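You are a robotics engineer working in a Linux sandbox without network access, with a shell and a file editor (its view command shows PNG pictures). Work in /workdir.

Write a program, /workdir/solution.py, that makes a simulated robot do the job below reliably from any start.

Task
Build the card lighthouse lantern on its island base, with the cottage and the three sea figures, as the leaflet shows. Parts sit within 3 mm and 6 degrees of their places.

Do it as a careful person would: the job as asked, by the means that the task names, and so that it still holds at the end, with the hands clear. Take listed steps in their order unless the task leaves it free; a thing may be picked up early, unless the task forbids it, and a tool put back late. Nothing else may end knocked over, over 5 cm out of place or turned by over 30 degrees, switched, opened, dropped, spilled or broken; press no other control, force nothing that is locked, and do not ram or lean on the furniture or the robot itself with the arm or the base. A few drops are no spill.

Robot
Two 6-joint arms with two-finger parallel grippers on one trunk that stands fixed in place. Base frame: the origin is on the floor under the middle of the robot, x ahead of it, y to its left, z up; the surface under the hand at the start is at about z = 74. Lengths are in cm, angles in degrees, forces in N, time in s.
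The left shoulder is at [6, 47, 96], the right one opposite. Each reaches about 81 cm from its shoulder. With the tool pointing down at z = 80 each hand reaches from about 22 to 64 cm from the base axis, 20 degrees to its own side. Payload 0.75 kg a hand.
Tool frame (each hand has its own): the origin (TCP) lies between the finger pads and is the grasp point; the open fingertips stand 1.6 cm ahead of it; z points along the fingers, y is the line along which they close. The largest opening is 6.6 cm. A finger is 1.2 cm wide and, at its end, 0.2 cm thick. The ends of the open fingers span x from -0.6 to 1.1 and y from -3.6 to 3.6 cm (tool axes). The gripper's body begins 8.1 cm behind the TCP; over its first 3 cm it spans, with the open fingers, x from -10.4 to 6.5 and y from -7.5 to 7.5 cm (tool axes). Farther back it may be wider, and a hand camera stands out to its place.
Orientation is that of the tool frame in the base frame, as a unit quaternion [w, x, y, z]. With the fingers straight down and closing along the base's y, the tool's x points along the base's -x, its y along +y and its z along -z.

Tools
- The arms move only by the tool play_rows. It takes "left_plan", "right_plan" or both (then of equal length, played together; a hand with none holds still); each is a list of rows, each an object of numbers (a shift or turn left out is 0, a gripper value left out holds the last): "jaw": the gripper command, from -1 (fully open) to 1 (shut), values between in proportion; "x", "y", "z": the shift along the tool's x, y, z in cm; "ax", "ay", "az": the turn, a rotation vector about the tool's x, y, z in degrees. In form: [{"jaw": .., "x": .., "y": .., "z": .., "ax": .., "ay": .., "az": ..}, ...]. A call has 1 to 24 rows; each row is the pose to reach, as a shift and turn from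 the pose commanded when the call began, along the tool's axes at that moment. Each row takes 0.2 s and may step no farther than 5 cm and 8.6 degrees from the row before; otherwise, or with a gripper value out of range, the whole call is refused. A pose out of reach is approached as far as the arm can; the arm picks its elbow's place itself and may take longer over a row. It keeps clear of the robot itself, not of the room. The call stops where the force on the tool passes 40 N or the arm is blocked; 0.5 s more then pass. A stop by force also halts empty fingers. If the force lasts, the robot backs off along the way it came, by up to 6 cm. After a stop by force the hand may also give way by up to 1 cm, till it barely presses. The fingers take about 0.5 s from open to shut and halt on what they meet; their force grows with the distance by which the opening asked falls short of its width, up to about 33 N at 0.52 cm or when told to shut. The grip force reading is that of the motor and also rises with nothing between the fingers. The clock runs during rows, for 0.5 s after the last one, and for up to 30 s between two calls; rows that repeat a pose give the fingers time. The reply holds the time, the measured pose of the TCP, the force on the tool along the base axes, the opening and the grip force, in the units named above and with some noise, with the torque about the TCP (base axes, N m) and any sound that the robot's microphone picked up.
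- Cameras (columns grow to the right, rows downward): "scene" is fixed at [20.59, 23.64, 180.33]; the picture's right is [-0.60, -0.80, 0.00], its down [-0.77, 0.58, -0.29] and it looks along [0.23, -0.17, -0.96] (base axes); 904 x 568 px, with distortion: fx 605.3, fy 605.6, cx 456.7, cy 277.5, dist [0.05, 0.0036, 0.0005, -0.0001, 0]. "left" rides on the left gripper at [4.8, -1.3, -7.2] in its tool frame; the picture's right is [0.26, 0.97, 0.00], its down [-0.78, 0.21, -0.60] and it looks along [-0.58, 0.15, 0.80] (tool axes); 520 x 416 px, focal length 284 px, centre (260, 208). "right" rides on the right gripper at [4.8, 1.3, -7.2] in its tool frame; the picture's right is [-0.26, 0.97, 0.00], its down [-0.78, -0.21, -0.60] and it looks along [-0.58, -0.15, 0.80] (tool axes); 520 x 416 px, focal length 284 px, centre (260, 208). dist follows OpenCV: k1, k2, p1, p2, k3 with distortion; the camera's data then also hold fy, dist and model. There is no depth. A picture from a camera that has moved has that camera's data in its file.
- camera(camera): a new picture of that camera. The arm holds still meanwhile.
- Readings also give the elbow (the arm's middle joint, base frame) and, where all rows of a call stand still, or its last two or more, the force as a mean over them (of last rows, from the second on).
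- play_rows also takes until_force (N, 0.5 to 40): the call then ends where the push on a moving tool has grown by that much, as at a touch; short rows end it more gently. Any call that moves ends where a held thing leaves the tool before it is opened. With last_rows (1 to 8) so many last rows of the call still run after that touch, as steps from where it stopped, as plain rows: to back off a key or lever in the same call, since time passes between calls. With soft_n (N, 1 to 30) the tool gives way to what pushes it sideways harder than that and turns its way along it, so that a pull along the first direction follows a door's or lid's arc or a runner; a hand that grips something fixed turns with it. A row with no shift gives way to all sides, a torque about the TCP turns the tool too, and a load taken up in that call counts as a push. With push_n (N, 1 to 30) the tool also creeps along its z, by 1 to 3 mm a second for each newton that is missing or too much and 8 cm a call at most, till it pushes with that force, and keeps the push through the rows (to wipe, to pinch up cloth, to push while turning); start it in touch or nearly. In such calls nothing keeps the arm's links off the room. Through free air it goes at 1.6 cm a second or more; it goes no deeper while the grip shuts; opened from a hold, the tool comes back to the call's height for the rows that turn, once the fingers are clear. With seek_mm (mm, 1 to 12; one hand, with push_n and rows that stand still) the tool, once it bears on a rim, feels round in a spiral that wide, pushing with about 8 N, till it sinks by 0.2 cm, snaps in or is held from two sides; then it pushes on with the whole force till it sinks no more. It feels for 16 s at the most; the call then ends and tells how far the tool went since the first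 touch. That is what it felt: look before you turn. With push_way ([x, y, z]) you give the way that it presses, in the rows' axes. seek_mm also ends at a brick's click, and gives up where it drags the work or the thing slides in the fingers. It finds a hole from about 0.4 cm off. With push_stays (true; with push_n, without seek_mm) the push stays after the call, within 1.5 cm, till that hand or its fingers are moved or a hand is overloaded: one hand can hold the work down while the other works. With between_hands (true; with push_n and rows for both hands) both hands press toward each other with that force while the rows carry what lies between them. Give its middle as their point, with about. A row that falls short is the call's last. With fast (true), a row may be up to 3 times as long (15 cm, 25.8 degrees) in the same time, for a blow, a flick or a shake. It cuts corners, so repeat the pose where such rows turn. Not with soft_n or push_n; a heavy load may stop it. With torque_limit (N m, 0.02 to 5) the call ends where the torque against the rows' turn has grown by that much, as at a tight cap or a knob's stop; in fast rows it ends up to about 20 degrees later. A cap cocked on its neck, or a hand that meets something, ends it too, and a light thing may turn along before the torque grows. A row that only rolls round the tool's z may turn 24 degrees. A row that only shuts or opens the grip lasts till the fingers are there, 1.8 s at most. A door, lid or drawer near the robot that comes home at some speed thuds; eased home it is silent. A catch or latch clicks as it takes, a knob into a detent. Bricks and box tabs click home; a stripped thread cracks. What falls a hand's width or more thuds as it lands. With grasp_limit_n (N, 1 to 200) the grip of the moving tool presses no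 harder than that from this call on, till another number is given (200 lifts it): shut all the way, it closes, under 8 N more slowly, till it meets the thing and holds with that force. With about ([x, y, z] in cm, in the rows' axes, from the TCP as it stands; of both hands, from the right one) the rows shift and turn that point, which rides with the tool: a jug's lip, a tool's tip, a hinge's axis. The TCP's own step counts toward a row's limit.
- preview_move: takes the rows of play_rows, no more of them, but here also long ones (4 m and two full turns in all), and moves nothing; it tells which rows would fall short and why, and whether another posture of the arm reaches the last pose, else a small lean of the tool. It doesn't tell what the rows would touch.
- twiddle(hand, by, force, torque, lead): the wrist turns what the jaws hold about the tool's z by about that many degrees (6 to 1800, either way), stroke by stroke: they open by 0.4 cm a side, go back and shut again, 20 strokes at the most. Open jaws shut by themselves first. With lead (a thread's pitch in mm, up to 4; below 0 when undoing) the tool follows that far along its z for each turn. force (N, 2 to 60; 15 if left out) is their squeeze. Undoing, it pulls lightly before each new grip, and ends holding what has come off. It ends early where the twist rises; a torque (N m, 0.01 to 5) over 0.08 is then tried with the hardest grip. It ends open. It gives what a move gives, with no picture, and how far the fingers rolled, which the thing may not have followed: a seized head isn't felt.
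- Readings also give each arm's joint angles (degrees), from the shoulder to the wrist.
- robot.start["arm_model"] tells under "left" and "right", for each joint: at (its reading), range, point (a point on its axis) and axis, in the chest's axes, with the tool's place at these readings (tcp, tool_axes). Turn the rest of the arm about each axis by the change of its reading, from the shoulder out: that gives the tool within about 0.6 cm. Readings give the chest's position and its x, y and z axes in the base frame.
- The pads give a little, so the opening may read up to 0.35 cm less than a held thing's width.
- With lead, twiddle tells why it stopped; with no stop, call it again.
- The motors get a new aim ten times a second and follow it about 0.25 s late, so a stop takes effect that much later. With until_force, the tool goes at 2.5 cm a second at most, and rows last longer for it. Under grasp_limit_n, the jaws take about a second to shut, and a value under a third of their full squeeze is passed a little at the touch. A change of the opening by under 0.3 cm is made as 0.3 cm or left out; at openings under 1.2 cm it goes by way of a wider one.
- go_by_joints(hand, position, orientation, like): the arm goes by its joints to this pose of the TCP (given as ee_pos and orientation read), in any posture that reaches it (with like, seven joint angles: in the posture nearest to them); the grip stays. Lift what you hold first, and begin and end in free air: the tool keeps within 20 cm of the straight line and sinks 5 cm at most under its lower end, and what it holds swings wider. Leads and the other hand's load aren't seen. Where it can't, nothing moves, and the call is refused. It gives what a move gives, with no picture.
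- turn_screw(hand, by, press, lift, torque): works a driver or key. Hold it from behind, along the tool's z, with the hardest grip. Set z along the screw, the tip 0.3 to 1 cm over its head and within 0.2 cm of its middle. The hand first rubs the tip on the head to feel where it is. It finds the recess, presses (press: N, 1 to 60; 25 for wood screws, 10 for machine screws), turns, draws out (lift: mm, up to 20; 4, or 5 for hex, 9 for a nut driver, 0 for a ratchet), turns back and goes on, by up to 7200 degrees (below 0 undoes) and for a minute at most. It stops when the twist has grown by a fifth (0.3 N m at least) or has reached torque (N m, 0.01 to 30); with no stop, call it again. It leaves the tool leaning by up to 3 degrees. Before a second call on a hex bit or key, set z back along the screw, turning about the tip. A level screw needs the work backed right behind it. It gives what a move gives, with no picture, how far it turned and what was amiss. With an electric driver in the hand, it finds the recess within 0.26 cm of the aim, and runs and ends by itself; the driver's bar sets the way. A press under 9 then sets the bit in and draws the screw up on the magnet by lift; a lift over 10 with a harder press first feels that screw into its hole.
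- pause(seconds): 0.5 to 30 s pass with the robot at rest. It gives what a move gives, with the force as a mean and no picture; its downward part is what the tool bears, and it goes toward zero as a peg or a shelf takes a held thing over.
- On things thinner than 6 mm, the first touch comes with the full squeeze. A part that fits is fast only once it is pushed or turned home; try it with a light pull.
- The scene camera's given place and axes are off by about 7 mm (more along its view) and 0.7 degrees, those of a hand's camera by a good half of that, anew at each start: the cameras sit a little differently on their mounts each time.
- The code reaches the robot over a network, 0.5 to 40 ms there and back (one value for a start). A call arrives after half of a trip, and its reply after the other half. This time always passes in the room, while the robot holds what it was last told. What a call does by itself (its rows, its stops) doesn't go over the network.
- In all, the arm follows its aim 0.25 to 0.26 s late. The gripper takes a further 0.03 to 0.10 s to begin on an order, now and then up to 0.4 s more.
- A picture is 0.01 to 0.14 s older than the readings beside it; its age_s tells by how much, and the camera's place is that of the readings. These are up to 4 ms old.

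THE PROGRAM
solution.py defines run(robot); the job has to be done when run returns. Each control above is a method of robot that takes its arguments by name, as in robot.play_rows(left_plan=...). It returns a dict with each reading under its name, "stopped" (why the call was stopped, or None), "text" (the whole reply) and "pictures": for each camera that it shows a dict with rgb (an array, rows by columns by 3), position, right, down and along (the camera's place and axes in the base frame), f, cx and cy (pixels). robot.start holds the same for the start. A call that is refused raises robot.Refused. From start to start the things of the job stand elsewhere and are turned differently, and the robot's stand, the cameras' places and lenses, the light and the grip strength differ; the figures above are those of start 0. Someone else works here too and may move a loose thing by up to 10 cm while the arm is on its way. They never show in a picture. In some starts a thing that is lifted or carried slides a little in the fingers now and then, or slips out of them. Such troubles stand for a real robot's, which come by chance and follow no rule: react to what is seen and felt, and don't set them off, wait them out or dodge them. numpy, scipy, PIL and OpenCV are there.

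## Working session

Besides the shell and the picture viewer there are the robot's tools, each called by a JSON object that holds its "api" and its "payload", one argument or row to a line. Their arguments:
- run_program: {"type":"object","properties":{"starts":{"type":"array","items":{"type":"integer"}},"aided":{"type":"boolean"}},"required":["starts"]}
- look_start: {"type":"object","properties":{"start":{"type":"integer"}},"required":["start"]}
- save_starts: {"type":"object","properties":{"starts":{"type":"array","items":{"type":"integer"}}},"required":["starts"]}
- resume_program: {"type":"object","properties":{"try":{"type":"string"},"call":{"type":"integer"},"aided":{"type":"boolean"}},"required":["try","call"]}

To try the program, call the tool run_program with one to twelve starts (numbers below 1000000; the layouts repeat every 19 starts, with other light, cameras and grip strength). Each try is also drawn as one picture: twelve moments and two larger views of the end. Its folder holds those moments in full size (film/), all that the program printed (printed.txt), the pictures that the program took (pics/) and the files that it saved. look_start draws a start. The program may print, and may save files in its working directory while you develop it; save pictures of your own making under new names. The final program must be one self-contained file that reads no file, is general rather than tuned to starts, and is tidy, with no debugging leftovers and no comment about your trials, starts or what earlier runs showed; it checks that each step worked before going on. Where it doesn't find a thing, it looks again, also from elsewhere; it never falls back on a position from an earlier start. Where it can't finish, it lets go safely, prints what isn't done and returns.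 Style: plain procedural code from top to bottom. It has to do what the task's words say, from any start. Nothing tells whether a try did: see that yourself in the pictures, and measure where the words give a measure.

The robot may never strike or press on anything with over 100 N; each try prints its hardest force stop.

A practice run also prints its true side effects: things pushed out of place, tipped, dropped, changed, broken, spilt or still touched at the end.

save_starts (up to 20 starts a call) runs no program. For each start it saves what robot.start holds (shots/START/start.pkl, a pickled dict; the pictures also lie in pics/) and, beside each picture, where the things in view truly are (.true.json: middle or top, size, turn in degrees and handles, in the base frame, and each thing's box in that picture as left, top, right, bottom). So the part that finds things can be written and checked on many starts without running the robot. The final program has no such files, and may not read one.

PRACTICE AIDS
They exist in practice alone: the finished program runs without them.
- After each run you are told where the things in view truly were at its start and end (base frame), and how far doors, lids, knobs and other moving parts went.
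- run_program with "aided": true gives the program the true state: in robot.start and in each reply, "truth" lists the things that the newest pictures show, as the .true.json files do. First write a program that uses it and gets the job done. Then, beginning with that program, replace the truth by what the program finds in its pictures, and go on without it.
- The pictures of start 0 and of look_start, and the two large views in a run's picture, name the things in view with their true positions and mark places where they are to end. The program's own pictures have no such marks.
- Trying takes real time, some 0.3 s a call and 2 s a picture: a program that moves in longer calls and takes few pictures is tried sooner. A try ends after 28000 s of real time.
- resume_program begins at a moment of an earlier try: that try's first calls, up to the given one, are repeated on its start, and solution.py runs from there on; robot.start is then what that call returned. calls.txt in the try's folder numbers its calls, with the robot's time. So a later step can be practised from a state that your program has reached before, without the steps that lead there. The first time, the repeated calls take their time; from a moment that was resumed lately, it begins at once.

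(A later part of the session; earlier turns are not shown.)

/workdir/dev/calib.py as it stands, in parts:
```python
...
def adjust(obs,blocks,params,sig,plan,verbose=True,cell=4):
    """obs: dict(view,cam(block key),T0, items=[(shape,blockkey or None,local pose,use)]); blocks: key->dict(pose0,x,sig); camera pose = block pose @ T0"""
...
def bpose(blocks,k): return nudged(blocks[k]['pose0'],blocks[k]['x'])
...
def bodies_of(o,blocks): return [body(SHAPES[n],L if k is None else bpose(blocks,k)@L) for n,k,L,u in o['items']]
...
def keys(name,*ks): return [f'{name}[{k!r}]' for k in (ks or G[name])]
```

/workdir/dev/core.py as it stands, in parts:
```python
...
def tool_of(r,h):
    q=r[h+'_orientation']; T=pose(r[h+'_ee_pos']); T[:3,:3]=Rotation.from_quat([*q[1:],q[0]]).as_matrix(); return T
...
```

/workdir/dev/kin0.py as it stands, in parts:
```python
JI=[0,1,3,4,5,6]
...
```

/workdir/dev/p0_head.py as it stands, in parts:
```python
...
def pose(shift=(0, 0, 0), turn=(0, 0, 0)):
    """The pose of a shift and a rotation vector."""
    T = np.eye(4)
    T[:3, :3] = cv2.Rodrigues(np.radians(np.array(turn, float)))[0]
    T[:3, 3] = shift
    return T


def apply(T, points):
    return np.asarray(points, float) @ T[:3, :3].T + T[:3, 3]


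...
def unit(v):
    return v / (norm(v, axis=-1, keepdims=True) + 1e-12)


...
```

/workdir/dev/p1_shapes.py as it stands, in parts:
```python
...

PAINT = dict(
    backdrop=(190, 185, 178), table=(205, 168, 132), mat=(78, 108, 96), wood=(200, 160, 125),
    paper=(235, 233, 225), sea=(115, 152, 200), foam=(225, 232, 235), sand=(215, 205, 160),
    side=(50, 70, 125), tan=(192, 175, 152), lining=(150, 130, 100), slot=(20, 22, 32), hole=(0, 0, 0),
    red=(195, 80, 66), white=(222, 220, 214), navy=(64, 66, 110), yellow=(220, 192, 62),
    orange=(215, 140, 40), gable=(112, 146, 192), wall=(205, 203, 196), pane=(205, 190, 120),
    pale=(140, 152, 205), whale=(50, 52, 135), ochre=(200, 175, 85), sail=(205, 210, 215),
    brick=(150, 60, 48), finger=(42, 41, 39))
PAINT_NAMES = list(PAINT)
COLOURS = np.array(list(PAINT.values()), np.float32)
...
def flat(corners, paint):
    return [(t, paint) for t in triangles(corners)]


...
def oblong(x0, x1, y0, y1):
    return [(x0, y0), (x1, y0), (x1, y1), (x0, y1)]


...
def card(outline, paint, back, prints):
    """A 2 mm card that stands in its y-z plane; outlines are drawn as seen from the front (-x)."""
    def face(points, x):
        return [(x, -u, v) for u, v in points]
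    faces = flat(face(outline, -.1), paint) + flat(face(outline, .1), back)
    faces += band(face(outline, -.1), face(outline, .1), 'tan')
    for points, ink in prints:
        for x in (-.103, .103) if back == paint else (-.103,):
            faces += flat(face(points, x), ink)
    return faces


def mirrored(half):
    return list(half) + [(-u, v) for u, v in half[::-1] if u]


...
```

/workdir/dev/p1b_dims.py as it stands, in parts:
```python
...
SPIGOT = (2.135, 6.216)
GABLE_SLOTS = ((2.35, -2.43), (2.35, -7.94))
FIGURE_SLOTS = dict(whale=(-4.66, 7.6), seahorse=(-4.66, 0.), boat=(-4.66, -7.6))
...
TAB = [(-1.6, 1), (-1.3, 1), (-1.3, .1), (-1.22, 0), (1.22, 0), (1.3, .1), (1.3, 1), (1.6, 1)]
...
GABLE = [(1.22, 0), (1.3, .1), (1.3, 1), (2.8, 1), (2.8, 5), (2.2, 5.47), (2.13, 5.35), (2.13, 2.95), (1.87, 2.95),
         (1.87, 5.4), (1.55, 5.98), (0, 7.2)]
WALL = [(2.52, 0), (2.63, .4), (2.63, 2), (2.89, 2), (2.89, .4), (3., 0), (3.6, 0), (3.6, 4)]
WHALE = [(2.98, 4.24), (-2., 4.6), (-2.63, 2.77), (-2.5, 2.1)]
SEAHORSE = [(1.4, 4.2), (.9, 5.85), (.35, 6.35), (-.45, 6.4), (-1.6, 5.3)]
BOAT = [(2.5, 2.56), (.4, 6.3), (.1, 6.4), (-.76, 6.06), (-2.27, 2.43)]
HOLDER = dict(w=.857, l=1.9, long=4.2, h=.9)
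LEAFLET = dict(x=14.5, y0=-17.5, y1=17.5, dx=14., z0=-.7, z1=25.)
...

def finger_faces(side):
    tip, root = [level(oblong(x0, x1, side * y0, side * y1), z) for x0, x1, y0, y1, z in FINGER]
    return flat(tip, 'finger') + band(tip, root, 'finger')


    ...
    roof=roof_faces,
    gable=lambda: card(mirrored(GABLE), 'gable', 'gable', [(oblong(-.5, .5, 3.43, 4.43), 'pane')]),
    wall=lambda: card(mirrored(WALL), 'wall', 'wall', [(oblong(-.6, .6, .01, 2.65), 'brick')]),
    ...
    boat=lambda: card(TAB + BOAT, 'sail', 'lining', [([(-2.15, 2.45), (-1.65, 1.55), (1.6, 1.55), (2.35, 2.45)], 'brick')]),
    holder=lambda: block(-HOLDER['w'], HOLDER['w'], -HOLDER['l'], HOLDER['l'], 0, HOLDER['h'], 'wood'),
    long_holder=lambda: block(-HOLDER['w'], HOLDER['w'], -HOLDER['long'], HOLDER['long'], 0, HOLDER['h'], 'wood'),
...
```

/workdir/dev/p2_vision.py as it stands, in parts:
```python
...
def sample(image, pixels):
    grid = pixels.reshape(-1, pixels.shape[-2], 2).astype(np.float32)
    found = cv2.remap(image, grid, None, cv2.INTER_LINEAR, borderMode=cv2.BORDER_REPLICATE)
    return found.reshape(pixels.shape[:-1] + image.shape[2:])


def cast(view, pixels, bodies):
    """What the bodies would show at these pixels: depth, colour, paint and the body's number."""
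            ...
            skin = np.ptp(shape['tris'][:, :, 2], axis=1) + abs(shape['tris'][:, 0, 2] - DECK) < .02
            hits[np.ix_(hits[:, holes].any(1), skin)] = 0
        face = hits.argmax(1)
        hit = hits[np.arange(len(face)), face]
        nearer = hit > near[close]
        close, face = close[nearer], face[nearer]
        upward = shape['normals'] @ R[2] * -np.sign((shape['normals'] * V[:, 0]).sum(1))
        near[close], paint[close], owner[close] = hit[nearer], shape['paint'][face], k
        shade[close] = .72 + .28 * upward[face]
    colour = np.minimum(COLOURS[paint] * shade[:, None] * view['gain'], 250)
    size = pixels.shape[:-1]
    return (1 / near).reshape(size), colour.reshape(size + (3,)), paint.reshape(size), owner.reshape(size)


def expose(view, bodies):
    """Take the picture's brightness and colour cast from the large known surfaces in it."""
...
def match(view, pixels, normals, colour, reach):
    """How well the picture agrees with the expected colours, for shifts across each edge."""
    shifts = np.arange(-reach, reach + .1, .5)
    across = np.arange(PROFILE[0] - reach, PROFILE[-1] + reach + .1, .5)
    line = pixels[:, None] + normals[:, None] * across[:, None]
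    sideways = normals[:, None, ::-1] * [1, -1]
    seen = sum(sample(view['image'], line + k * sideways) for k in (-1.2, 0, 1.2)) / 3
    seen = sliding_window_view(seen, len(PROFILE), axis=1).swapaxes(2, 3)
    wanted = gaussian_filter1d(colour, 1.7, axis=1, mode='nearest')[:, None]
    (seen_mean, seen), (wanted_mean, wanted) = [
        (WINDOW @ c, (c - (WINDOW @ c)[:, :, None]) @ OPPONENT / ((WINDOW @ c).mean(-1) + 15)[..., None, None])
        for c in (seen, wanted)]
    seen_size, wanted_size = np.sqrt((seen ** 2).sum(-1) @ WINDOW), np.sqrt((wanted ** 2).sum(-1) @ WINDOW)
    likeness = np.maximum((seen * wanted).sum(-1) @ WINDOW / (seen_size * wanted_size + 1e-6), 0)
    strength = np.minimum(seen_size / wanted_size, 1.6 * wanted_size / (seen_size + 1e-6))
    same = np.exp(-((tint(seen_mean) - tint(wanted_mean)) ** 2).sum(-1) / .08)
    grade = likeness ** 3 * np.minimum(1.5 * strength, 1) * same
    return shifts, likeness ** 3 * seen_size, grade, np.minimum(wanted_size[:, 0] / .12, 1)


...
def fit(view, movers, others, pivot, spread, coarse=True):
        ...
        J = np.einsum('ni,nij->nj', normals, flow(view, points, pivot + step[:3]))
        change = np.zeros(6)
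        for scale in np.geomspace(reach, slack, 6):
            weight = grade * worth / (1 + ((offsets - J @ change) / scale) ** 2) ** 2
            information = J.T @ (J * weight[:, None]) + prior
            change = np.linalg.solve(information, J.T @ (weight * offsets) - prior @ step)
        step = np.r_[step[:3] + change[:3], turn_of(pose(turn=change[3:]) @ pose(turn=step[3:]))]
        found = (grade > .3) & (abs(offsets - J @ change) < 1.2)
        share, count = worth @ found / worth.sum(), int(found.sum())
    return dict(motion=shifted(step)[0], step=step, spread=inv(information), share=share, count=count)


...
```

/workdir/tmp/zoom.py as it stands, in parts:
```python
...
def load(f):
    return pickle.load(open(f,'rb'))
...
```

View /workdir/tmp/a.png

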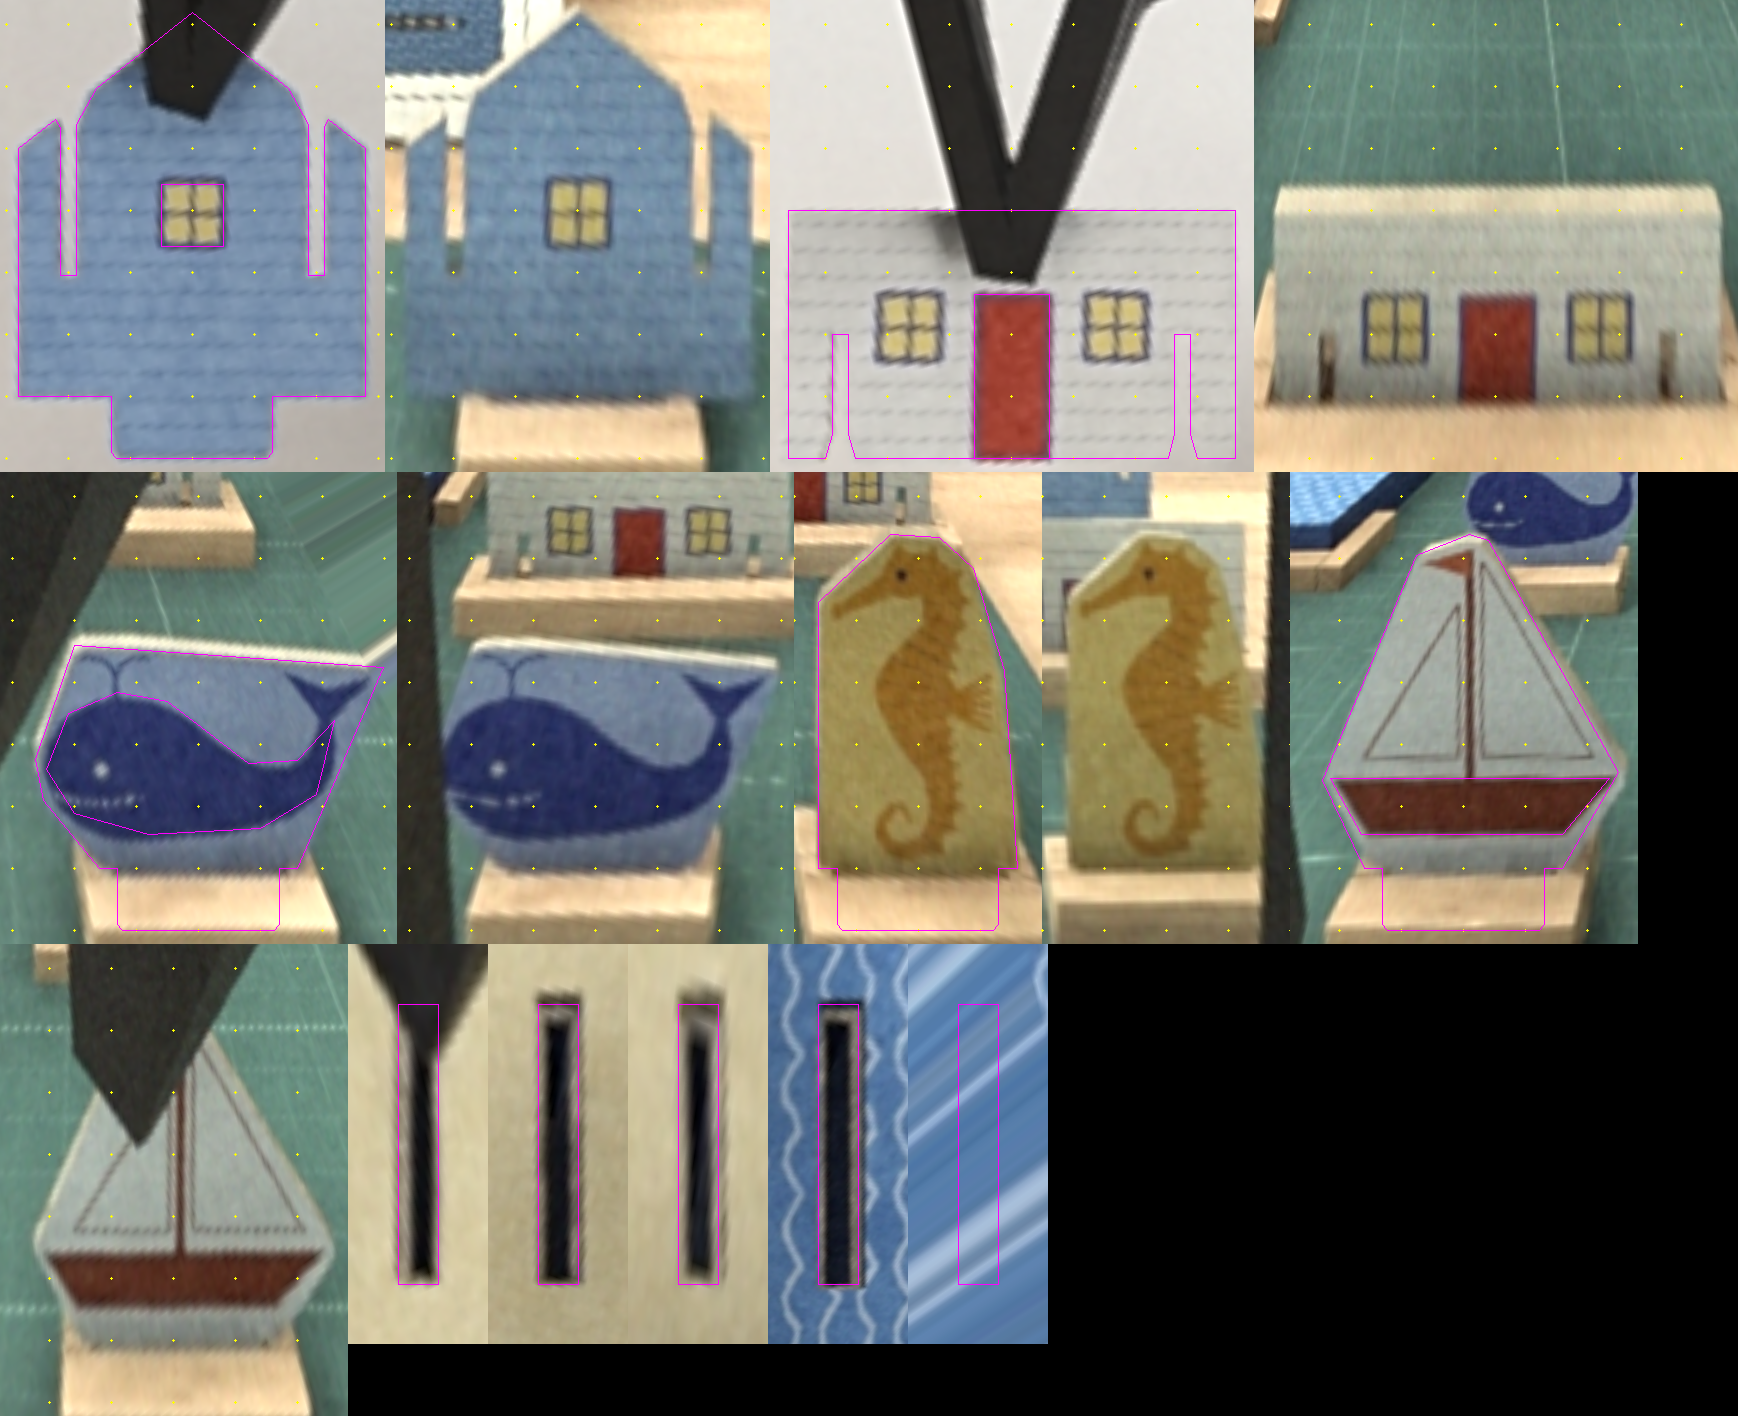

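```bash
cd /workdir; export OMP_NUM_THREADS=1 OPENBLAS_NUM_THREADS=1; python - <<'E'
import re
s=open('/workdir/dev/p1b_dims.py').read()
def sub(name,text):
    global s
    s,n=re.subn(r'(?m)^'+name+r' = .*\n( +.*\n)*',text+'\n' if text else '',s); assert n==1,name
sub('DECK','DECK = 1.55'); sub('ISLAND','ISLAND = (6.65, 12.05)'); sub('SPIGOT','SPIGOT = (2.2, 6.22)'); sub('GABLE_SLOTS','GABLE_SLOTS = ((2.37, -2.43), (2.37, -7.94))')
sub('COAST','COAST = [(6.65, 10.12), (5.75, 10.77), (4.56, 10.84), (4.11, 11.24), (3.36, 11.58), (2.63, 11.63), (1.88, 11.36), (1.1, 10.8), (0.2, 10.78), (-0.46, 10.5), (-1.04, 9.82), (-1.42, 9.01), (-1.75, 7.35), (-1.81, 5.93), (-2.16, 4.77), (-2.45, 2.66), (-2.46, 1.22), (-2.17, -1.62), (-2.29, -4.87), (-2.16, -6.38), (-1.93, -7.37), (-1.52, -8.33), (-0.79, -9.31), (-0.0, -10.69), (0.48, -11.18), (1.08, -11.49), (1.89, -11.45), (2.92, -10.83), (3.41, -11.15), (3.89, -11.43), (4.7, -11.48), (5.31, -11.22), (6.07, -10.26), (6.65, -9.0)]')
sub('DRUM','DRUM = dict(h=2.59, top=3.2, taper=.186, wall=.413, bevel=.15, drop=.14, rim=.36, s0=2.6, h0=.6)')
sub('SLOT','SLOT = dict(w=.225, l=1.44, w2=.125, l2=1.34, d1=.05, d2=.15)')
sub('ROOF','ROOF = dict(half=3.2, rise=2.52, tx=.13, tz=.15, ridge=2.79, chimney=.7, length=4.18, top=4.98)')
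sub('GALLERY','GALLERY = dict(socket=1.65, foot=2.05, r=2.82, z1=.73, deck=.92, ring=1.66, ring2=1.52, well=1.27, zr=1.53, zr1=1.38, floor=.92, ri=2.58, ro=2.82, z2=1.8, top=1.98)')
sub('LIGHT','LIGHT = dict(r=1.2, h=1.95, b=.11, f0=.25, f1=.39, z1=2.26, f2=.25, z2=2.82, top=3.1)')
sub('GLAZING','GLAZING = dict(inner=1.69, lower=1.69, low=.75, high=3.22, r=2., top=3.97)')
sub('DOME','DOME = dict(plug=1.64, b=.13, z0=.55, r=2.3, z1=1.38, neck=.31, z2=2.85, ball=.47, z3=3.41, cap=.32, top=3.77)')
a=s.index('    gable=lambda');b=s.index('    holder=lambda')
s=s[:a]+'''    gable=lambda: card(mirrored(GABLE), 'gable', 'gable', window(0, 3.96)),
    wall=lambda: card(mirrored(WALL), 'wall', 'wall', window(-1.65, 2.11) + window(1.65, 2.11) + [(oblong(-.61, .61, .01, 2.65), 'brick')]),
    whale=lambda: card(TAB + WHALE, 'pale', 'lining', [(WHALE_PRINT, 'whale')]),
    seahorse=lambda: card(TAB + SEAHORSE, 'ochre', 'lining', [(SEAHORSE_PRINT, 'amber')]),
    boat=lambda: card(TAB + BOAT, 'sail', 'lining', [(BOAT_PRINT, 'brick')]),
'''+s[b:]
s=s.replace("HOLDER = ","""WHALE_PRINT = [(-2.5, 2.7), (-2.3, 2.1), (-1.7, 1.65), (-.7, 1.45), (.9, 1.57), (1.85, 2.05), (2.25, 2.8), (2.18, 3.4), (2.8, 4.1), (2.05, 3.88), (1.4, 4.12), (1.98, 3.4), (1.65, 2.8), (.95, 2.62), (.3, 2.9), (-.5, 3.55), (-1.3, 3.76), (-2.1, 3.45)]
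SEAHORSE_PRINT = [(.5, 2.), (.65, 3.4), (.5, 4.4), (.85, 5.2), (.45, 6.05), (-.35, 6.15), (-1.35, 5.25), (-1.3, 5.05), (-.4, 5.4), (.05, 5.2), (-.55, 4.4), (-.68, 3.8), (-.4, 3.1), (.15, 2.4)]
BOAT_PRINT = [(-2.15, 2.43), (-1.62, 1.55), (1.62, 1.55), (2.38, 2.43), (.18, 2.43), (.18, 6.1), (.02, 6.1), (.02, 2.43)]
HOLDER = """)
s=s.replace("def finger_faces","""def window(u, v):
    return [(oblong(u - .54, u + .54, v - .56, v + .56), 'frame')] + [
        (oblong(u + a - .21, u + a + .21, v + b - .22, v + b + .22), 'pane') for a in (-.245, .245) for b in (-.255, .255)]


def finger_faces""")
open('/workdir/dev/p1b_dims.py','w').write(s)
s=open('/workdir/dev/p1_shapes.py').read()
s=s.replace("brick=(150, 60, 48), ","brick=(150, 60, 48), amber=(190, 130, 40), frame=(70, 70, 110), cut=(205, 195, 170), ").replace("face(outline, .1), 'tan')","face(outline, .1), 'cut')")
s=s.replace("""    for points, ink in prints:
        for x in (-.103, .103) if back == paint else (-.103,):
            faces += flat(face(points, x), ink)""","""    for layer, (points, ink) in enumerate(prints):
        for side in (-1, 1) if back == paint else (-1,):
            faces += flat(face(points, side * (.101 + .0004 * layer)), ink)""")
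open('/workdir/dev/p1_shapes.py','w').write(s)
E
cat > tmp/w7.py <<'E'
import sys; sys.path[:0]=['dev','tmp']; from calib import *
obs,blocks,_=load('tmp/w5.pk'); obs=[o for o in obs if o['name'][0]=='v' or o['name'][2] in 'ab']
px=np.stack(np.meshgrid(np.arange(2,520,4.),np.arange(2,416,4.)),-1); acc={}
for o in obs:
    v=o['view']; B=bodies_of(o,blocks); expose(v,B); g=v['gain'].copy(); v['gain']=np.ones(3,'f4')
    d,c,p,own=cast(v,px,B); v['gain']=g; seen=sample(v['image'],px)/g; sh=c[...,2]/np.maximum(COLOURS[p][...,2],1); up_=(sh-.72)/.28
    pf=p.astype('f4')+np.round(up_*2)/10; inner=(cv2.erode(pf,np.ones((2,2)))==cv2.dilate(pf,np.ones((2,2))))&(d<40)
    for k in np.unique(p[inner]):
        for nm,m in(('up',up_>.9),('slope',(up_>.4)&(up_<.9)),('side',abs(up_)<.4)):
            m=m&inner&(p==k)
            if m.sum()>5: acc.setdefault((PAINT_NAMES[k],nm),[]).append(np.median(seen[m],0))
for k in sorted(acc):
    a=np.array(acc[k]); print(k,len(a),np.median(a,0).round(),PAINT[k[0]],np.log(a.mean(1)).std().round(2))
E
python tmp/w7.py
```

```text
('amber', 'side') 4 [110.  80.  30.] (190, 130, 40) 0.02
('brick', 'side') 12 [86. 39. 29.] (150, 60, 48) 0.14
('cut', 'up') 1 [173. 161. 134.] (205, 195, 170) 0.0
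('finger', 'side') 52 [35. 34. 30.] (42, 41, 39) 0.1
('foam', 'up') 2 [203. 209. 207.] (225, 232, 235) 0.03
('gable', 'side') 23 [ 90. 107. 122.] (112, 146, 192) 0.08
('lining', 'side') 2 [94. 88. 69.] (150, 130, 100) 0.02
('mat', 'up') 52 [ 81. 107.  96.] (78, 108, 96) 0.04
('navy', 'side') 11 [39. 38. 55.] (64, 66, 110) 0.13
('navy', 'slope') 15 [61. 69. 99.] (64, 66, 110) 0.12
('navy', 'up') 9 [64. 66. 87.] (64, 66, 110) 0.23
('ochre', 'side') 5 [122. 111.  64.] (200, 175, 85) 0.04
('orange', 'side') 2 [207. 142.  47.] (215, 140, 40) 0.02
('pale', 'side') 6 [ 95. 108. 126.] (140, 152, 205) 0.04
('pane', 'side') 4 [136. 127.  88.] (205, 190, 120) 0.07
('paper', 'slope') 46 [216. 216. 199.] (235, 233, 225) 0.18
('red', 'side') 33 [113.  53.  43.] (195, 80, 66) 0.16
('red', 'slope') 19 [167.  83.  67.] (195, 80, 66) 0.09
('red', 'up') 18 [161.  83.  68.] (195, 80, 66) 0.18
('sail', 'side') 5 [132. 137. 130.] (205, 210, 215) 0.03
('sand', 'up') 40 [219. 216. 168.] (215, 205, 160) 0.06
('sea', 'up') 38 [116. 154. 194.] (115, 152, 200) 0.08
('side', 'side') 34 [37. 51. 74.] (50, 70, 125) 0.18
('slot', 'side') 2 [23. 27. 32.] (20, 22, 32) 0.17
('table', 'up') 51 [200. 172. 136.] (205, 168, 132) 0.09
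('tan', 'side') 16 [115. 103.  82.] (192, 175, 152) 0.21
('tan', 'slope') 3 [159. 155. 127.] (192, 175, 152) 0.05
('tan', 'up') 34 [194. 181. 154.] (192, 175, 152) 0.09
('wall', 'side') 23 [131. 134. 121.] (205, 203, 196) 0.12
('whale', 'side') 8 [36. 42. 80.] (50, 52, 135) 0.07
('white', 'side') 16 [147. 146. 135.] (222, 220, 214) 0.15
('white', 'up') 6 [168. 172. 158.] (222, 220, 214) 0.25
('wood', 'side') 33 [125. 108.  81.] (200, 160, 125) 0.13
('wood', 'up') 32 [190. 167. 134.] (200, 160, 125) 0.07
('yellow', 'side') 12 [161. 134.  55.] (220, 192, 62) 0.18
('yellow', 'up') 7 [207. 185.  83.] (220, 192, 62) 0.11
```

```bash
cd /workdir; export OMP_NUM_THREADS=1 OPENBLAS_NUM_THREADS=1; python - <<'E'
import re
s=open('/workdir/dev/p1_shapes.py').read()
a=s.index('PAINT = dict(');b=s.index('PAINT_NAMES =')
s=s[:a]+'''PAINT = dict(
    backdrop=(170, 165, 155), table=(200, 172, 136), mat=(81, 107, 96), wood=(192, 168, 131),
    paper=(235, 235, 217), sea=(116, 154, 194), foam=(220, 228, 226), sand=(219, 215, 168),
    side=(58, 80, 116), tan=(192, 178, 150), lining=(147, 137, 108), slot=(30, 34, 42), hole=(0, 0, 0),
    red=(180, 84, 68), white=(222, 222, 208), navy=(65, 69, 100), yellow=(228, 197, 84),
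    orange=(290, 200, 68), gable=(140, 167, 193), wall=(205, 208, 191), pane=(212, 198, 137),
    frame=(80, 85, 115), pale=(148, 168, 199), whale=(56, 66, 127), ochre=(190, 173, 100),
    amber=(172, 125, 47), sail=(206, 213, 204), brick=(136, 61, 46), cut=(205, 195, 168), finger=(52, 51, 46))
'''+s[b:]
open('/workdir/dev/p1_shapes.py','w').write(s)
s=open('/workdir/dev/p2_vision.py').read()
s=s.replace("shade[close] = .72 + .28 * upward[face]","shade[close] = np.maximum(.64 + .36 * upward[face], .45)").replace("worth @ found / worth.sum()","worth @ found / (worth.sum() + 1e-9)").replace("1.6 * wanted_size / (seen_size + 1e-6))","1.6 * wanted_size / (seen_size + 1e-6))").replace("np.minimum(seen_size / wanted_size,","np.minimum(seen_size / (wanted_size + 1e-6),")
open('/workdir/dev/p2_vision.py','w').write(s)
E
cat > tmp/w8.py <<'E'
import sys; sys.path[:0]=['dev','tmp']; from calib import *
obs,blocks,_=load('tmp/w5.pk')
for o in obs:
    if o['name'][0]=='v' or o['name'][2] in 'ab': expose(o['view'],bodies_of(o,blocks))
P=['DECK','ISLAND[0]','ISLAND[1]','SPIGOT[0]','SPIGOT[1]']+keys('DRUM','h','taper','wall','s0','rim')+keys('ROOF')+keys('GALLERY','socket','ring','well','zr','deck','ri','ro','top')+keys('LIGHT','h')+keys('GLAZING')+keys('DOME','plug','z0','z1')+[f'GABLE_SLOTS[{i}][{j}]' for i in(0,1) for j in(0,1)]+[f'FIGURE_SLOTS[{k!r}][{j}]' for k in FIGURE_SLOTS for j in(0,1)]
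P+=[f'{n}[{i}][{j}]' for n in('WHALE','SEAHORSE','BOAT') for i in range(len(G[n])) for j in(0,1)]+['GABLE[8][0]','GABLE[9][0]','GABLE[6][0]','GABLE[7][0]','GABLE[7][1]','GABLE[3][0]','GABLE[11][1]','WALL[2][0]','WALL[3][0]','WALL[2][1]','WALL[7][0]','WALL[7][1]']
adjust(obs,blocks,P,.06,[(4,1.5),(3,1),(2.5,.8),(2,.7)],cell=4)
pickle.dump((obs,blocks,{p:get(p) for p in P}),open('tmp/w8.pk','wb'))
print({k[1:]:b['x'].round(2).tolist() for k,b in blocks.items() if isinstance(k,tuple) and k[0]==0 and k[1] in('kit','whale','boat','seahorse','gable','wall') and len(k)<4})
E
python tmp/w8.py
cat > tmp/k1.py <<'E'
import sys; sys.path[:0]=['dev','tmp']; from calib import *
obs,blocks,_=load('tmp/w8.pk'); mounts=load('tmp/mounts.pk'); JI=[0,1,3,4,5,6]
def fk(m,q):
    T=np.eye(4); J=[]
    for k,i in enumerate(JI):
        a=unit(np.array(m['axis'][i])); p=np.array(m['point'][i])+[0,0,96]; J.append((T[:3,:3]@a,apply(T,p))); T=T@pose(p,a*(q[k]-m['at'][i]))@pose(-p)
    P=apply(T,np.array(m['tcp'])+[0,0,96]); return np.array([np.r_[np.radians(np.cross(a,P-p)),a] for a,p in J]).T
for s,h in((0,'right'),(0,'left'),(14,'left')):
    print(s,h)
    for o in obs:
        if isinstance(o['cam'],str) and f'start{s}/' in o['cam']:
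            x=load(o['cam'])
            if x['cam']!=h or o['n']<150: continue
            q=np.array(x['r'][h+'_joint angles'])[JI]; e=gap(bpose(blocks,o['cam'])@inv(mounts[s,h]),tool_of(x['r'],h)); J=fk(x['model'][h],q)
            print(o['name'],q.round(0),e,np.linalg.solve(J,e))
E
python tmp/k1.py
```

```text
{'island': (14103, 0.95, 0.37), 'mat': (3250, 0.86, 0.31), 'gable': (4310, 0.81, 0.41), 'holder': (2036, 0.96, 0.4), 'wall': (3981, 0.79, 0.42), 'long_holder': (1852, 0.97, 0.34), 'whale': (1485, 0.94, 0.46), 'drum1': (2209, 0.83, 0.36), 'drum2': (937, 0.86, 0.34), 'dome': (1508, 0.84, 0.41), 'roof': (938, 0.67, 0.41), 'drum4': (1185, 0.73, 0.31), 'seahorse': (1047, 0.88, 0.35), 'boat': (825, 0.82, 0.41), 'glazing': (2315, 0.73, 0.42), 'drum5': (495, 0.88, 0.4), 'light': (1125, 0.82, 0.47), 'drum3': (238, 0.74, 0.28), 'gallery': (1163, 0.69, 0.35)}
DECK=1.560(3); ISLAND[0]=6.648(3); ISLAND[1]=12.047(3); SPIGOT[0]=2.200(7); SPIGOT[1]=6.218(8); DRUM[h]=2.579(5); DRUM[taper]=0.183(2); DRUM[wall]=0.416(3); DRUM[s0]=2.603(5); DRUM[rim]=0.366(40); ROOF[half]=3.293(16); ROOF[rise]=2.519(60); ROOF[tx]=0.059(18); ROOF[tz]=0.122(13); ROOF[ridge]=2.823(14); ROOF[chimney]=0.706(7); ROOF[length]=4.130(11); ROOF[top]=4.976(13); GALLERY[socket]=1.650(60); GALLERY[ring]=1.666(12); GALLERY[well]=1.277(9); GALLERY[zr]=1.509(25); GALLERY[deck]=0.917(16); GALLERY[ri]=2.586(4); GALLERY[ro]=2.840(5); GALLERY[top]=1.964(13); LIGHT[h]=1.952(9); GLAZING[inner]=1.687(4); GLAZING[lower]=1.694(5); GLAZING[low]=0.737(8); GLAZING[high]=3.200(10); GLAZING[r]=1.995(3); GLAZING[top]=3.945(8); DOME[plug]=1.606(24); DOME[z0]=0.556(14); DOME[z1]=1.393(10); GABLE_SLOTS[0][0]=2.380(14); GABLE_SLOTS[0][1]=-2.442(7); GABLE_SLOTS[1][0]=2.376(14); GABLE_SLOTS[1][1]=-7.956(6); FIGURE_SLOTS[whale][0]=-4.608(5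); FIGURE_SLOTS[whale][1]=7.617(13); FIGURE_SLOTS[seahorse][0]=-4.617(4); FIGURE_SLOTS[seahorse][1]=0.015(14); FIGURE_SLOTS[boat][0]=-4.619(5); FIGURE_SLOTS[boat][1]=-7.612(11); WHALE[0][0]=3.022(21); WHALE[0][1]=4.222(15); WHALE[1][0]=-1.973(20); WHALE[1][1]=4.607(14); WHALE[2][0]=-2.610(18); WHALE[2][1]=2.780(44); WHALE[3][0]=-2.520(25); WHALE[3][1]=2.067(44); SEAHORSE[0][0]=1.341(21); SEAHORSE[0][1]=4.173(56); SEAHORSE[1][0]=0.858(29); SEAHORSE[1][1]=5.846(41); SEAHORSE[2][0]=0.356(42); SEAHORSE[2][1]=6.297(25); SEAHORSE[3][0]=-0.401(34); SEAHORSE[3][1]=6.327(25); SEAHORSE[4][0]=-1.587(15); SEAHORSE[4][1]=5.261(28); BOAT[0][0]=2.582(19); BOAT[0][1]=2.574(33); BOAT[1][0]=0.354(27); BOAT[1][1]=6.230(40); BOAT[2][0]=0.101(50); BOAT[2][1]=6.322(26); BOAT[3][0]=-0.746(20); BOAT[3][1]=6.068(31); BOAT[4][0]=-2.278(18); BOAT[4][1]=2.478(39); GABLE[8][0]=1.875(10); GABLE[9][0]=1.834(7); GABLE[6][0]=2.147(8); GABLE[7][0]=2.138(11); GABLE[7][1]=2.972(28); GABLE[3][0]=2.782(8); GABLE[11][1]=7.146(11); WALL[2][0]=2.605(24); WALL[3][0]=2.882(23); WALL[2][1]=2.018(44); WALL[7][0]=3.617(7); WALL[7][1]=4.008(7)
{('kit',): [0.5, -0.48, -0.0, -0.04, -0.03, -0.0], ('gable', -16): [0.02, -0.0, -0.03, 0.07, -0.39, 0.37], ('gable', -26): [0.02, 0.01, -0.01, 0.07, -0.42, 0.6], ('wall', -15): [0.0, -0.01, -0.01, -0.04, 0.03, -0.02], ('wall', -25): [-0.0, 0.02, -0.0, 0.14, -0.01, 0.05], ('whale', -16): [-0.0, 0.02, 0.01, 0.04, -0.02, -0.05], ('seahorse', -26): [-0.01, 0.02, -0.01, -0.05, -0.08, 0.13], ('boat', 0): [-0.01, 0.08, 0.0, -0.11, 0.03, -0.27]}
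0 right
v00 [50. 37. 62. -8. 68. 32.] [ 0.42 -0.58 -0.29 -1.76  1.32  0.31] [-0.74  1.37 -2.18  0.29  2.83 -1.53]
v01 [47. 41. 64. -9. 51. 21.] [ 0.45 -0.55 -0.39 -1.89  1.23  0.13] [-0.65  1.41 -2.43  0.35  3.1  -1.48]
v02 [ 50.  46.  66. -19.  36.  33.] [ 0.61 -0.67 -0.52 -2.05  0.86 -0.24] [-0.71  1.19 -1.97  0.8   2.68 -1.95]
v03 [52. 47. 67. -6. 36. 11.] [ 0.59 -0.62 -0.52 -1.95  0.9   0.28] [-0.8   1.18 -1.97  0.6   2.78 -1.85]
v04 [ 51.  52.  61. -35.  50.  70.] [ 0.67 -0.79 -0.27 -2.11  0.7  -0.47] [-0.77  1.21 -2.13  0.63  2.46 -2.25]
v05 [ 53.  52.  66. -32.  50.  71.] [ 0.67 -0.85 -0.27 -2.03  0.69 -0.37] [-0.86  0.99 -1.65  0.48  2.23 -2.  ]
v06 [ 40.  47.  72.  32.  46. -70.] [ 0.25 -0.34 -0.22 -0.75  1.5   1.21] [-0.75  1.26 -2.32 -0.42  3.29 -0.24]
v07 [ 45.  51.  66.  43.  42. -73.] [ 0.29 -0.34 -0.22 -0.81  1.25  1.35] [-0.79  1.21 -2.33 -1.02  3.28  0.43]
v08 [41. 37. 69. -2. 66. 11.] [ 0.29 -0.51 -0.29 -1.4   1.49  0.45] [-0.64  1.37 -2.06  0.11  2.71 -1.2 ]
v09 [ 37.  38.  72. -10.  58.  42.] [ 0.28 -0.57 -0.29 -1.46  1.34  0.18] [-0.58  1.18 -1.81  0.06  2.44 -1.23]
v10 [ 33.  38.  79. -18.  46.  43.] [ 0.31 -0.6  -0.35 -1.4   1.44 -0.  ] [-0.63  1.17 -1.84  0.53  2.39 -1.66]
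v11 [ 21.  35.  81.  22.  46. -51.] [ 0.13 -0.1  -0.29 -0.39  1.64  0.98] [-0.38  1.37 -2.23 -0.12  2.84 -0.39]
v13 [ 42.  33.  83. -22.  59.  82.] [ 0.35 -0.68 -0.16 -1.76  1.26 -0.23] [-0.68  1.06 -1.62  0.06  2.42 -1.35]
v14 [38. 23. 96.  0. 62. 38.] [ 0.21 -0.53 -0.2  -1.13  1.53  0.41] [-0.74  1.   -1.21  0.06  2.12 -1.18]
v15 [ 41.  20. 111. -14.  40.  51.] [ 0.32 -0.68 -0.27 -1.78  1.27  0.04] [-0.82  0.96 -1.18  0.11  2.19 -1.39]
v16 [ 49.  14. 116. -11.  44.  56.] [ 0.42 -0.71 -0.28 -1.92  1.05  0.15] [-1.01  0.96 -0.96 -0.09  1.98 -1.41]
v17 [ 52.  12. 127. -24.  27.  52.] [ 0.65 -0.8  -0.35 -2.24  0.62 -0.15] [-1.26  0.98 -1.    0.36  1.96 -2.  ]
v18 [ 56.  16. 108.  -4.  45.  19.] [ 0.52 -0.76 -0.34 -1.86  0.91  0.33] [-1.16  0.78 -0.72  0.13  1.92 -1.7 ]
v19 [54. 26. 92. -2. 52. 10.] [ 0.44 -0.7  -0.27 -1.76  1.17  0.33] [-0.96  0.82 -1.08  0.27  2.33 -1.52]
v20 [ 45.  24. 100.  14.  48. -54.] [ 0.26 -0.5  -0.22 -1.18  1.53  0.62] [-0.89  0.93 -1.3   0.11  2.55 -1.09]
v12 [ 19.  42.  68.  32.  63. -85.] [ 0.09 -0.07 -0.1  -0.16  1.45  1.16] [-0.27  1.48 -2.62 -0.29  2.94  0.17]
0 left
v21 [ 37.   4. 106.   0.  70.   7.] [ 0.01  0.24 -0.06 -0.29  1.28  0.29] [-0.88  0.32 -0.28  1.06  0.81 -0.95]
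v22 [40. 22. 87. -3. 56. 12.] [ 0.09  0.28 -0.13 -0.07  1.24  0.38] [-0.67  0.39 -0.54  1.12  1.02 -0.73]
v23 [40. 38. 75. -6. 43. 14.] [ 0.21  0.32 -0.18  0.04  1.32  0.52] [-0.64  0.57 -1.03  1.34  1.44 -0.86]
v24 [39. 42. 78.  2. 24. -2.] [ 0.27  0.31 -0.18  0.02  1.26  0.5 ] [-0.6   0.49 -1.    1.59  1.51 -1.06]
v25 [ 36.  46.  74.  38.  40. -69.] [ 0.17  0.1   0.02 -0.57  1.23 -0.19] [-0.6   0.59 -1.06  1.01  1.67 -0.49]
v26 [28. 42. 73.  1. 52. -3.] [ 0.13  0.2  -0.14 -0.15  1.35  0.38] [-0.52  0.81 -1.41  0.97  1.73 -0.54]
v27 [ 25.  40.  87.   7.  25. -11.] [ 0.17  0.22 -0.21 -0.31  1.37  0.26] [-0.6   0.68 -1.24  1.69  1.76 -1.33]
v28 [16. 39. 83.  1. 41.  0.] [ 0.11  0.17 -0.18 -0.4   1.66  0.44] [-0.5   0.96 -1.79  1.2   2.33 -0.69]
v29 [ 8. 38. 85. -0. 33.  3.] [ 0.11  0.2  -0.13 -0.58  1.65  0.09] [-0.53  0.85 -1.84  1.71  2.55 -1.54]
v30 [ 34.  24. 106.  -1.  36.   5.] [ 0.12  0.24 -0.2  -0.07  1.06  0.64] [-0.6   0.52 -0.6   1.08  0.92 -0.69]
v31 [ 26.  12. 126.  -3.  33.  13.] [ 0.08  0.17 -0.15 -0.14  1.06  0.64] [-0.64  0.58 -0.65  1.14  0.93 -0.88]
v32 [ 13.   2. 144.  -0.  20.   4.] [ 0.03  0.09 -0.16 -0.16  1.08  0.76] [-0.39  0.66 -0.69  0.91  1.04 -0.4 ]
v33 [ 34.   6. 141.  -1.  23.   5.] [ 0.15  0.22 -0.16  0.01  1.07  0.87] [-0.94  0.62 -0.6   1.56  0.87 -1.41]
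v34 [ 41.   6. 133.   0.  40.  40.] [ 0.09  0.27 -0.05  0.06  1.13  0.52] [-1.01  0.37 -0.41  1.08  0.95 -1.31]
v35 [ 51.  18. 115.  -3.  37.  14.] [ 0.18  0.32 -0.14  0.14  1.11  0.53] [-0.9   0.32 -0.32  1.44  0.76 -1.42]
v36 [ 47.  29.  87.   2.  53. -15.] [ 0.1   0.32 -0.07 -0.05  1.36  0.38] [-0.76  0.27 -0.41  1.3   1.07 -0.93]
v37 [ 47.  29.  87.   2.  54. -15.] [ 0.11  0.3  -0.07 -0.06  1.34  0.28] [-0.76  0.29 -0.44  1.31  1.07 -1.03]
v38 [ 47.  29.  87.   2.  54. -15.] [ 0.11  0.31 -0.07 -0.09  1.33  0.37] [-0.76  0.27 -0.4   1.31  1.02 -0.95]
v39 [ 47.  29.  87.   2.  54. -15.] [ 0.14  0.3  -0.06 -0.08  1.33  0.29] [-0.79  0.3  -0.5   1.33  1.08 -1.07]
v40 [ 46.  29.  87.   3.  54. -15.] [ 0.13  0.29 -0.05 -0.04  1.23  0.31] [-0.73  0.28 -0.47  1.17  1.04 -0.9 ]
14 left
p0a [49. 44. 68.  0. 67. -1.] [ 0.16  0.48 -0.09  0.13  1.64  2.63] [-0.89  0.37 -0.52  1.23  1.32  1.28]
p1a [ 21.   7. 136.   1.  35. -10.] [-0.05  0.15 -0.01 -0.39  1.57  3.23] [-0.89  0.49 -0.74  1.49  1.58  1.15]
p3a [25. 41. 72.  0. 66. -5.] [ 0.1   0.27 -0.15 -0.65  1.53  2.52] [-0.78  0.82 -1.23  1.34  1.5   1.22]
p4a [36. 33. 91.  0. 56.  6.] [ 0.03  0.29 -0.1  -0.    1.36  3.01] [-0.65  0.46 -0.62  0.93  1.25  1.87]
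p0b [49. 48. 68.  0. 63. -1.] [ 0.17  0.5  -0.06  0.16  1.7   2.61] [-0.92  0.37 -0.62  1.3   1.47  1.11]
p1b [ 21.  16. 137.   1.  26. -10.] [-0.03  0.23 -0.01 -0.18  1.56  3.34] [-0.91  0.39 -0.78  1.47  1.77  1.14]
p3b [25. 45. 73.  0. 62. -5.] [ 0.08  0.25 -0.11 -0.71  1.53  2.66] [-0.78  0.74 -1.22  1.46  1.55  1.21]
p4b [36. 37. 92.  0. 50.  6.] [ 0.07  0.36 -0.08  0.04  1.41  3.14] [-0.74  0.46 -0.71  0.99  1.4   1.79]
p2a [34. 53. 52.  0. 75.  3.] [ 0.12  0.39 -0.05 -0.52  1.75  2.27] [-0.88  0.85 -1.54  1.44  1.87  1.03]
p2b [34. 56. 53.  0. 70.  3.] [ 0.13  0.36 -0.06 -0.32  1.7   2.45] [-0.8   0.94 -1.75  1.27  2.04  1.23]
```

```bash
cd /workdir; export OMP_NUM_THREADS=1 OPENBLAS_NUM_THREADS=1
cat > tmp/k2.py <<'E'
import sys; sys.path[:0]=['dev','tmp']; from core import *
JI=[0,1,3,4,5,6]
for s in(0,7):
  st=load(f'shots/{s}/start.pkl')
  for h in('left','right'):
    m=st['arm_model'][h]; T=np.eye(4)
    for i in JI:
        a=unit(np.array(m['axis'][i])); p=np.array(m['point'][i])
        if s==0: print(h,i,T[:3,:3]@a,apply(T,p),m['range'][i],m['at'][i])
        T=T@pose(p,-a*m['at'][i])@pose(-p)
    print(apply(T,m['tcp']),(T[:3,:3]@np.array(m['tool_axes']).T).T.ravel(),st['chest position'],st['chest axes'])
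print({k:v for k,v in st['pictures']['left'].items() if k!='rgb'},st['left_ee_pos'],st['left_orientation'],m['axis'][1],m['point'][1])
for s in range(19):
    st=load(f'shots/{s}/start.pkl'); print(s,st['left_ee_pos'],st['right_ee_pos'],st['chest position'],st['arm_model']['left']['point'][0],round(st['pictures']['left']['f'],1),round(st['pictures']['right']['f'],1),apply(inv(tool_of(st,'left')),st['pictures']['left']['position'])) if s%3==0 else 0
E
python tmp/k2.py
```

```text
left 0 [ 0.  0. -1.] [ 6.  47.  -4.8] [-175.0, 175.0] 52.0
left 1 [-0.  1.  0.] [ 6. 47. -0.] [-104.0, 70.0] 17.25
left 3 [-0.  1. -0.] [11.96 47.   30.  ] [2.0, 178.0] 71.74
left 4 [ 0.  0. -1.] [11.95 47.   50.  ] [-175.0, 175.0] -0.01
left 5 [-0.  1.  0.] [11.94 47.   60.  ] [-105.0, 126.0] 91.83
left 6 [ 0.  0. -1.] [11.94 47.   70.48] [-175.0, 175.0] 51.88
[11.94 47.   79.98] [ 1. -0.  0.  0.  1.  0. -0. -0.  1.] [0.0, 0.0, 96.0] [[1.0, 0.0, 0.0], [0.0, 1.0, 0.0], [0.0, 0.0, 1.0]]
right 0 [0. 0. 1.] [  6.   -47.    -4.81] [-175.0, 175.0] 51.85
right 1 [-0.  1.  0.] [  6. -47.  -0.] [-104.0, 70.0] 16.52
right 3 [-0.  1.  0.] [ 11.96 -47.    30.  ] [2.0, 178.0] 72.33
right 4 [0. 0. 1.] [ 11.96 -47.    50.01] [-175.0, 175.0] -0.02
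right 5 [-0.  1. -0.] [ 11.96 -46.99  60.  ] [-105.0, 126.0] 91.93
right 6 [-0. -0.  1.] [ 11.96 -47.    70.47] [-175.0, 175.0] 51.8
[ 11.95 -47.    79.97] [ 1.  0.  0. -0.  1.  0. -0. -0.  1.] [0.0, 0.0, 96.0] [[1.0, 0.0, 0.0], [0.0, 1.0, 0.0], [0.0, 0.0, 1.0]]
[11.95 47.   79.97] [ 1. -0.  0.  0.  1.  0. -0. -0.  1.] [0.01, -0.0, 96.0] [[1.0, 0.0004, 0.0], [-0.0004, 1.0, 0.0], [0.0, 0.0, 1.0]]
[ 11.95 -47.    79.98] [ 1.  0.  0. -0.  1.  0. -0. -0.  1.] [0.01, -0.0, 96.0] [[1.0, 0.0004, 0.0], [-0.0004, 1.0, 0.0], [0.0, 0.0, 1.0]]
{'position': array([ 27.63,  13.06, 109.78]), 'right': array([-0.26,  0.97,  0.01]), 'down': array([0.78, 0.2 , 0.59]), 'along': array([ 0.57,  0.16, -0.8 ]), 'f': 283.9, 'cx': 260.0, 'cy': 208.0, 'age_s': 0.11} [32.41, 14.34, 102.44] [-0.003, 0.0, 1.0, 0.005] [-0.6721, 0.7404, 0.0] [6.0, -47.0, 0.0]
0 [33.29, 12.11, 103.42] [33.17, -12.43, 103.7] [0.0, 0.0, 96.0] [6.0, 47.0, -4.8] 283.9 283.9 [ 4.82 -1.4  -7.39]
3 [33.07, 12.76, 104.37] [40.19, -20.28, 100.24] [-0.0, -0.0, 96.01] [6.0, 47.0, -4.8] 283.9 283.9 [ 4.89 -1.27 -7.35]
6 [33.18, 12.27, 103.43] [31.19, -16.74, 108.17] [-0.01, -0.01, 95.99] [6.0, 47.0, -4.81] 283.9 283.9 [ 4.75 -1.26 -7.35]
9 [27.44, 9.45, 106.45] [35.54, -22.09, 104.21] [-0.01, 0.01, 96.0] [6.0, 47.0, -4.8] 283.9 283.9 [ 4.75 -1.28 -7.36]
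12 [35.16, 3.97, 99.27] [42.58, -36.0, 100.03] [-0.0, -0.01, 95.98] [6.0, 47.0, -4.8] 283.9 283.9 [ 4.74 -1.27 -7.33]
15 [28.18, 7.13, 107.64] [38.85, -23.9, 99.17] [-0.01, -0.01, 95.98] [6.0, 47.0, -4.8] 283.9 283.9 [ 4.74 -1.27 -7.32]
18 [37.63, 18.2, 99.86] [31.72, -15.81, 105.73] [0.0, 0.01, 96.01] [6.0, 47.0, -4.8] 283.9 283.9 [ 4.87 -1.16 -7.37]
```

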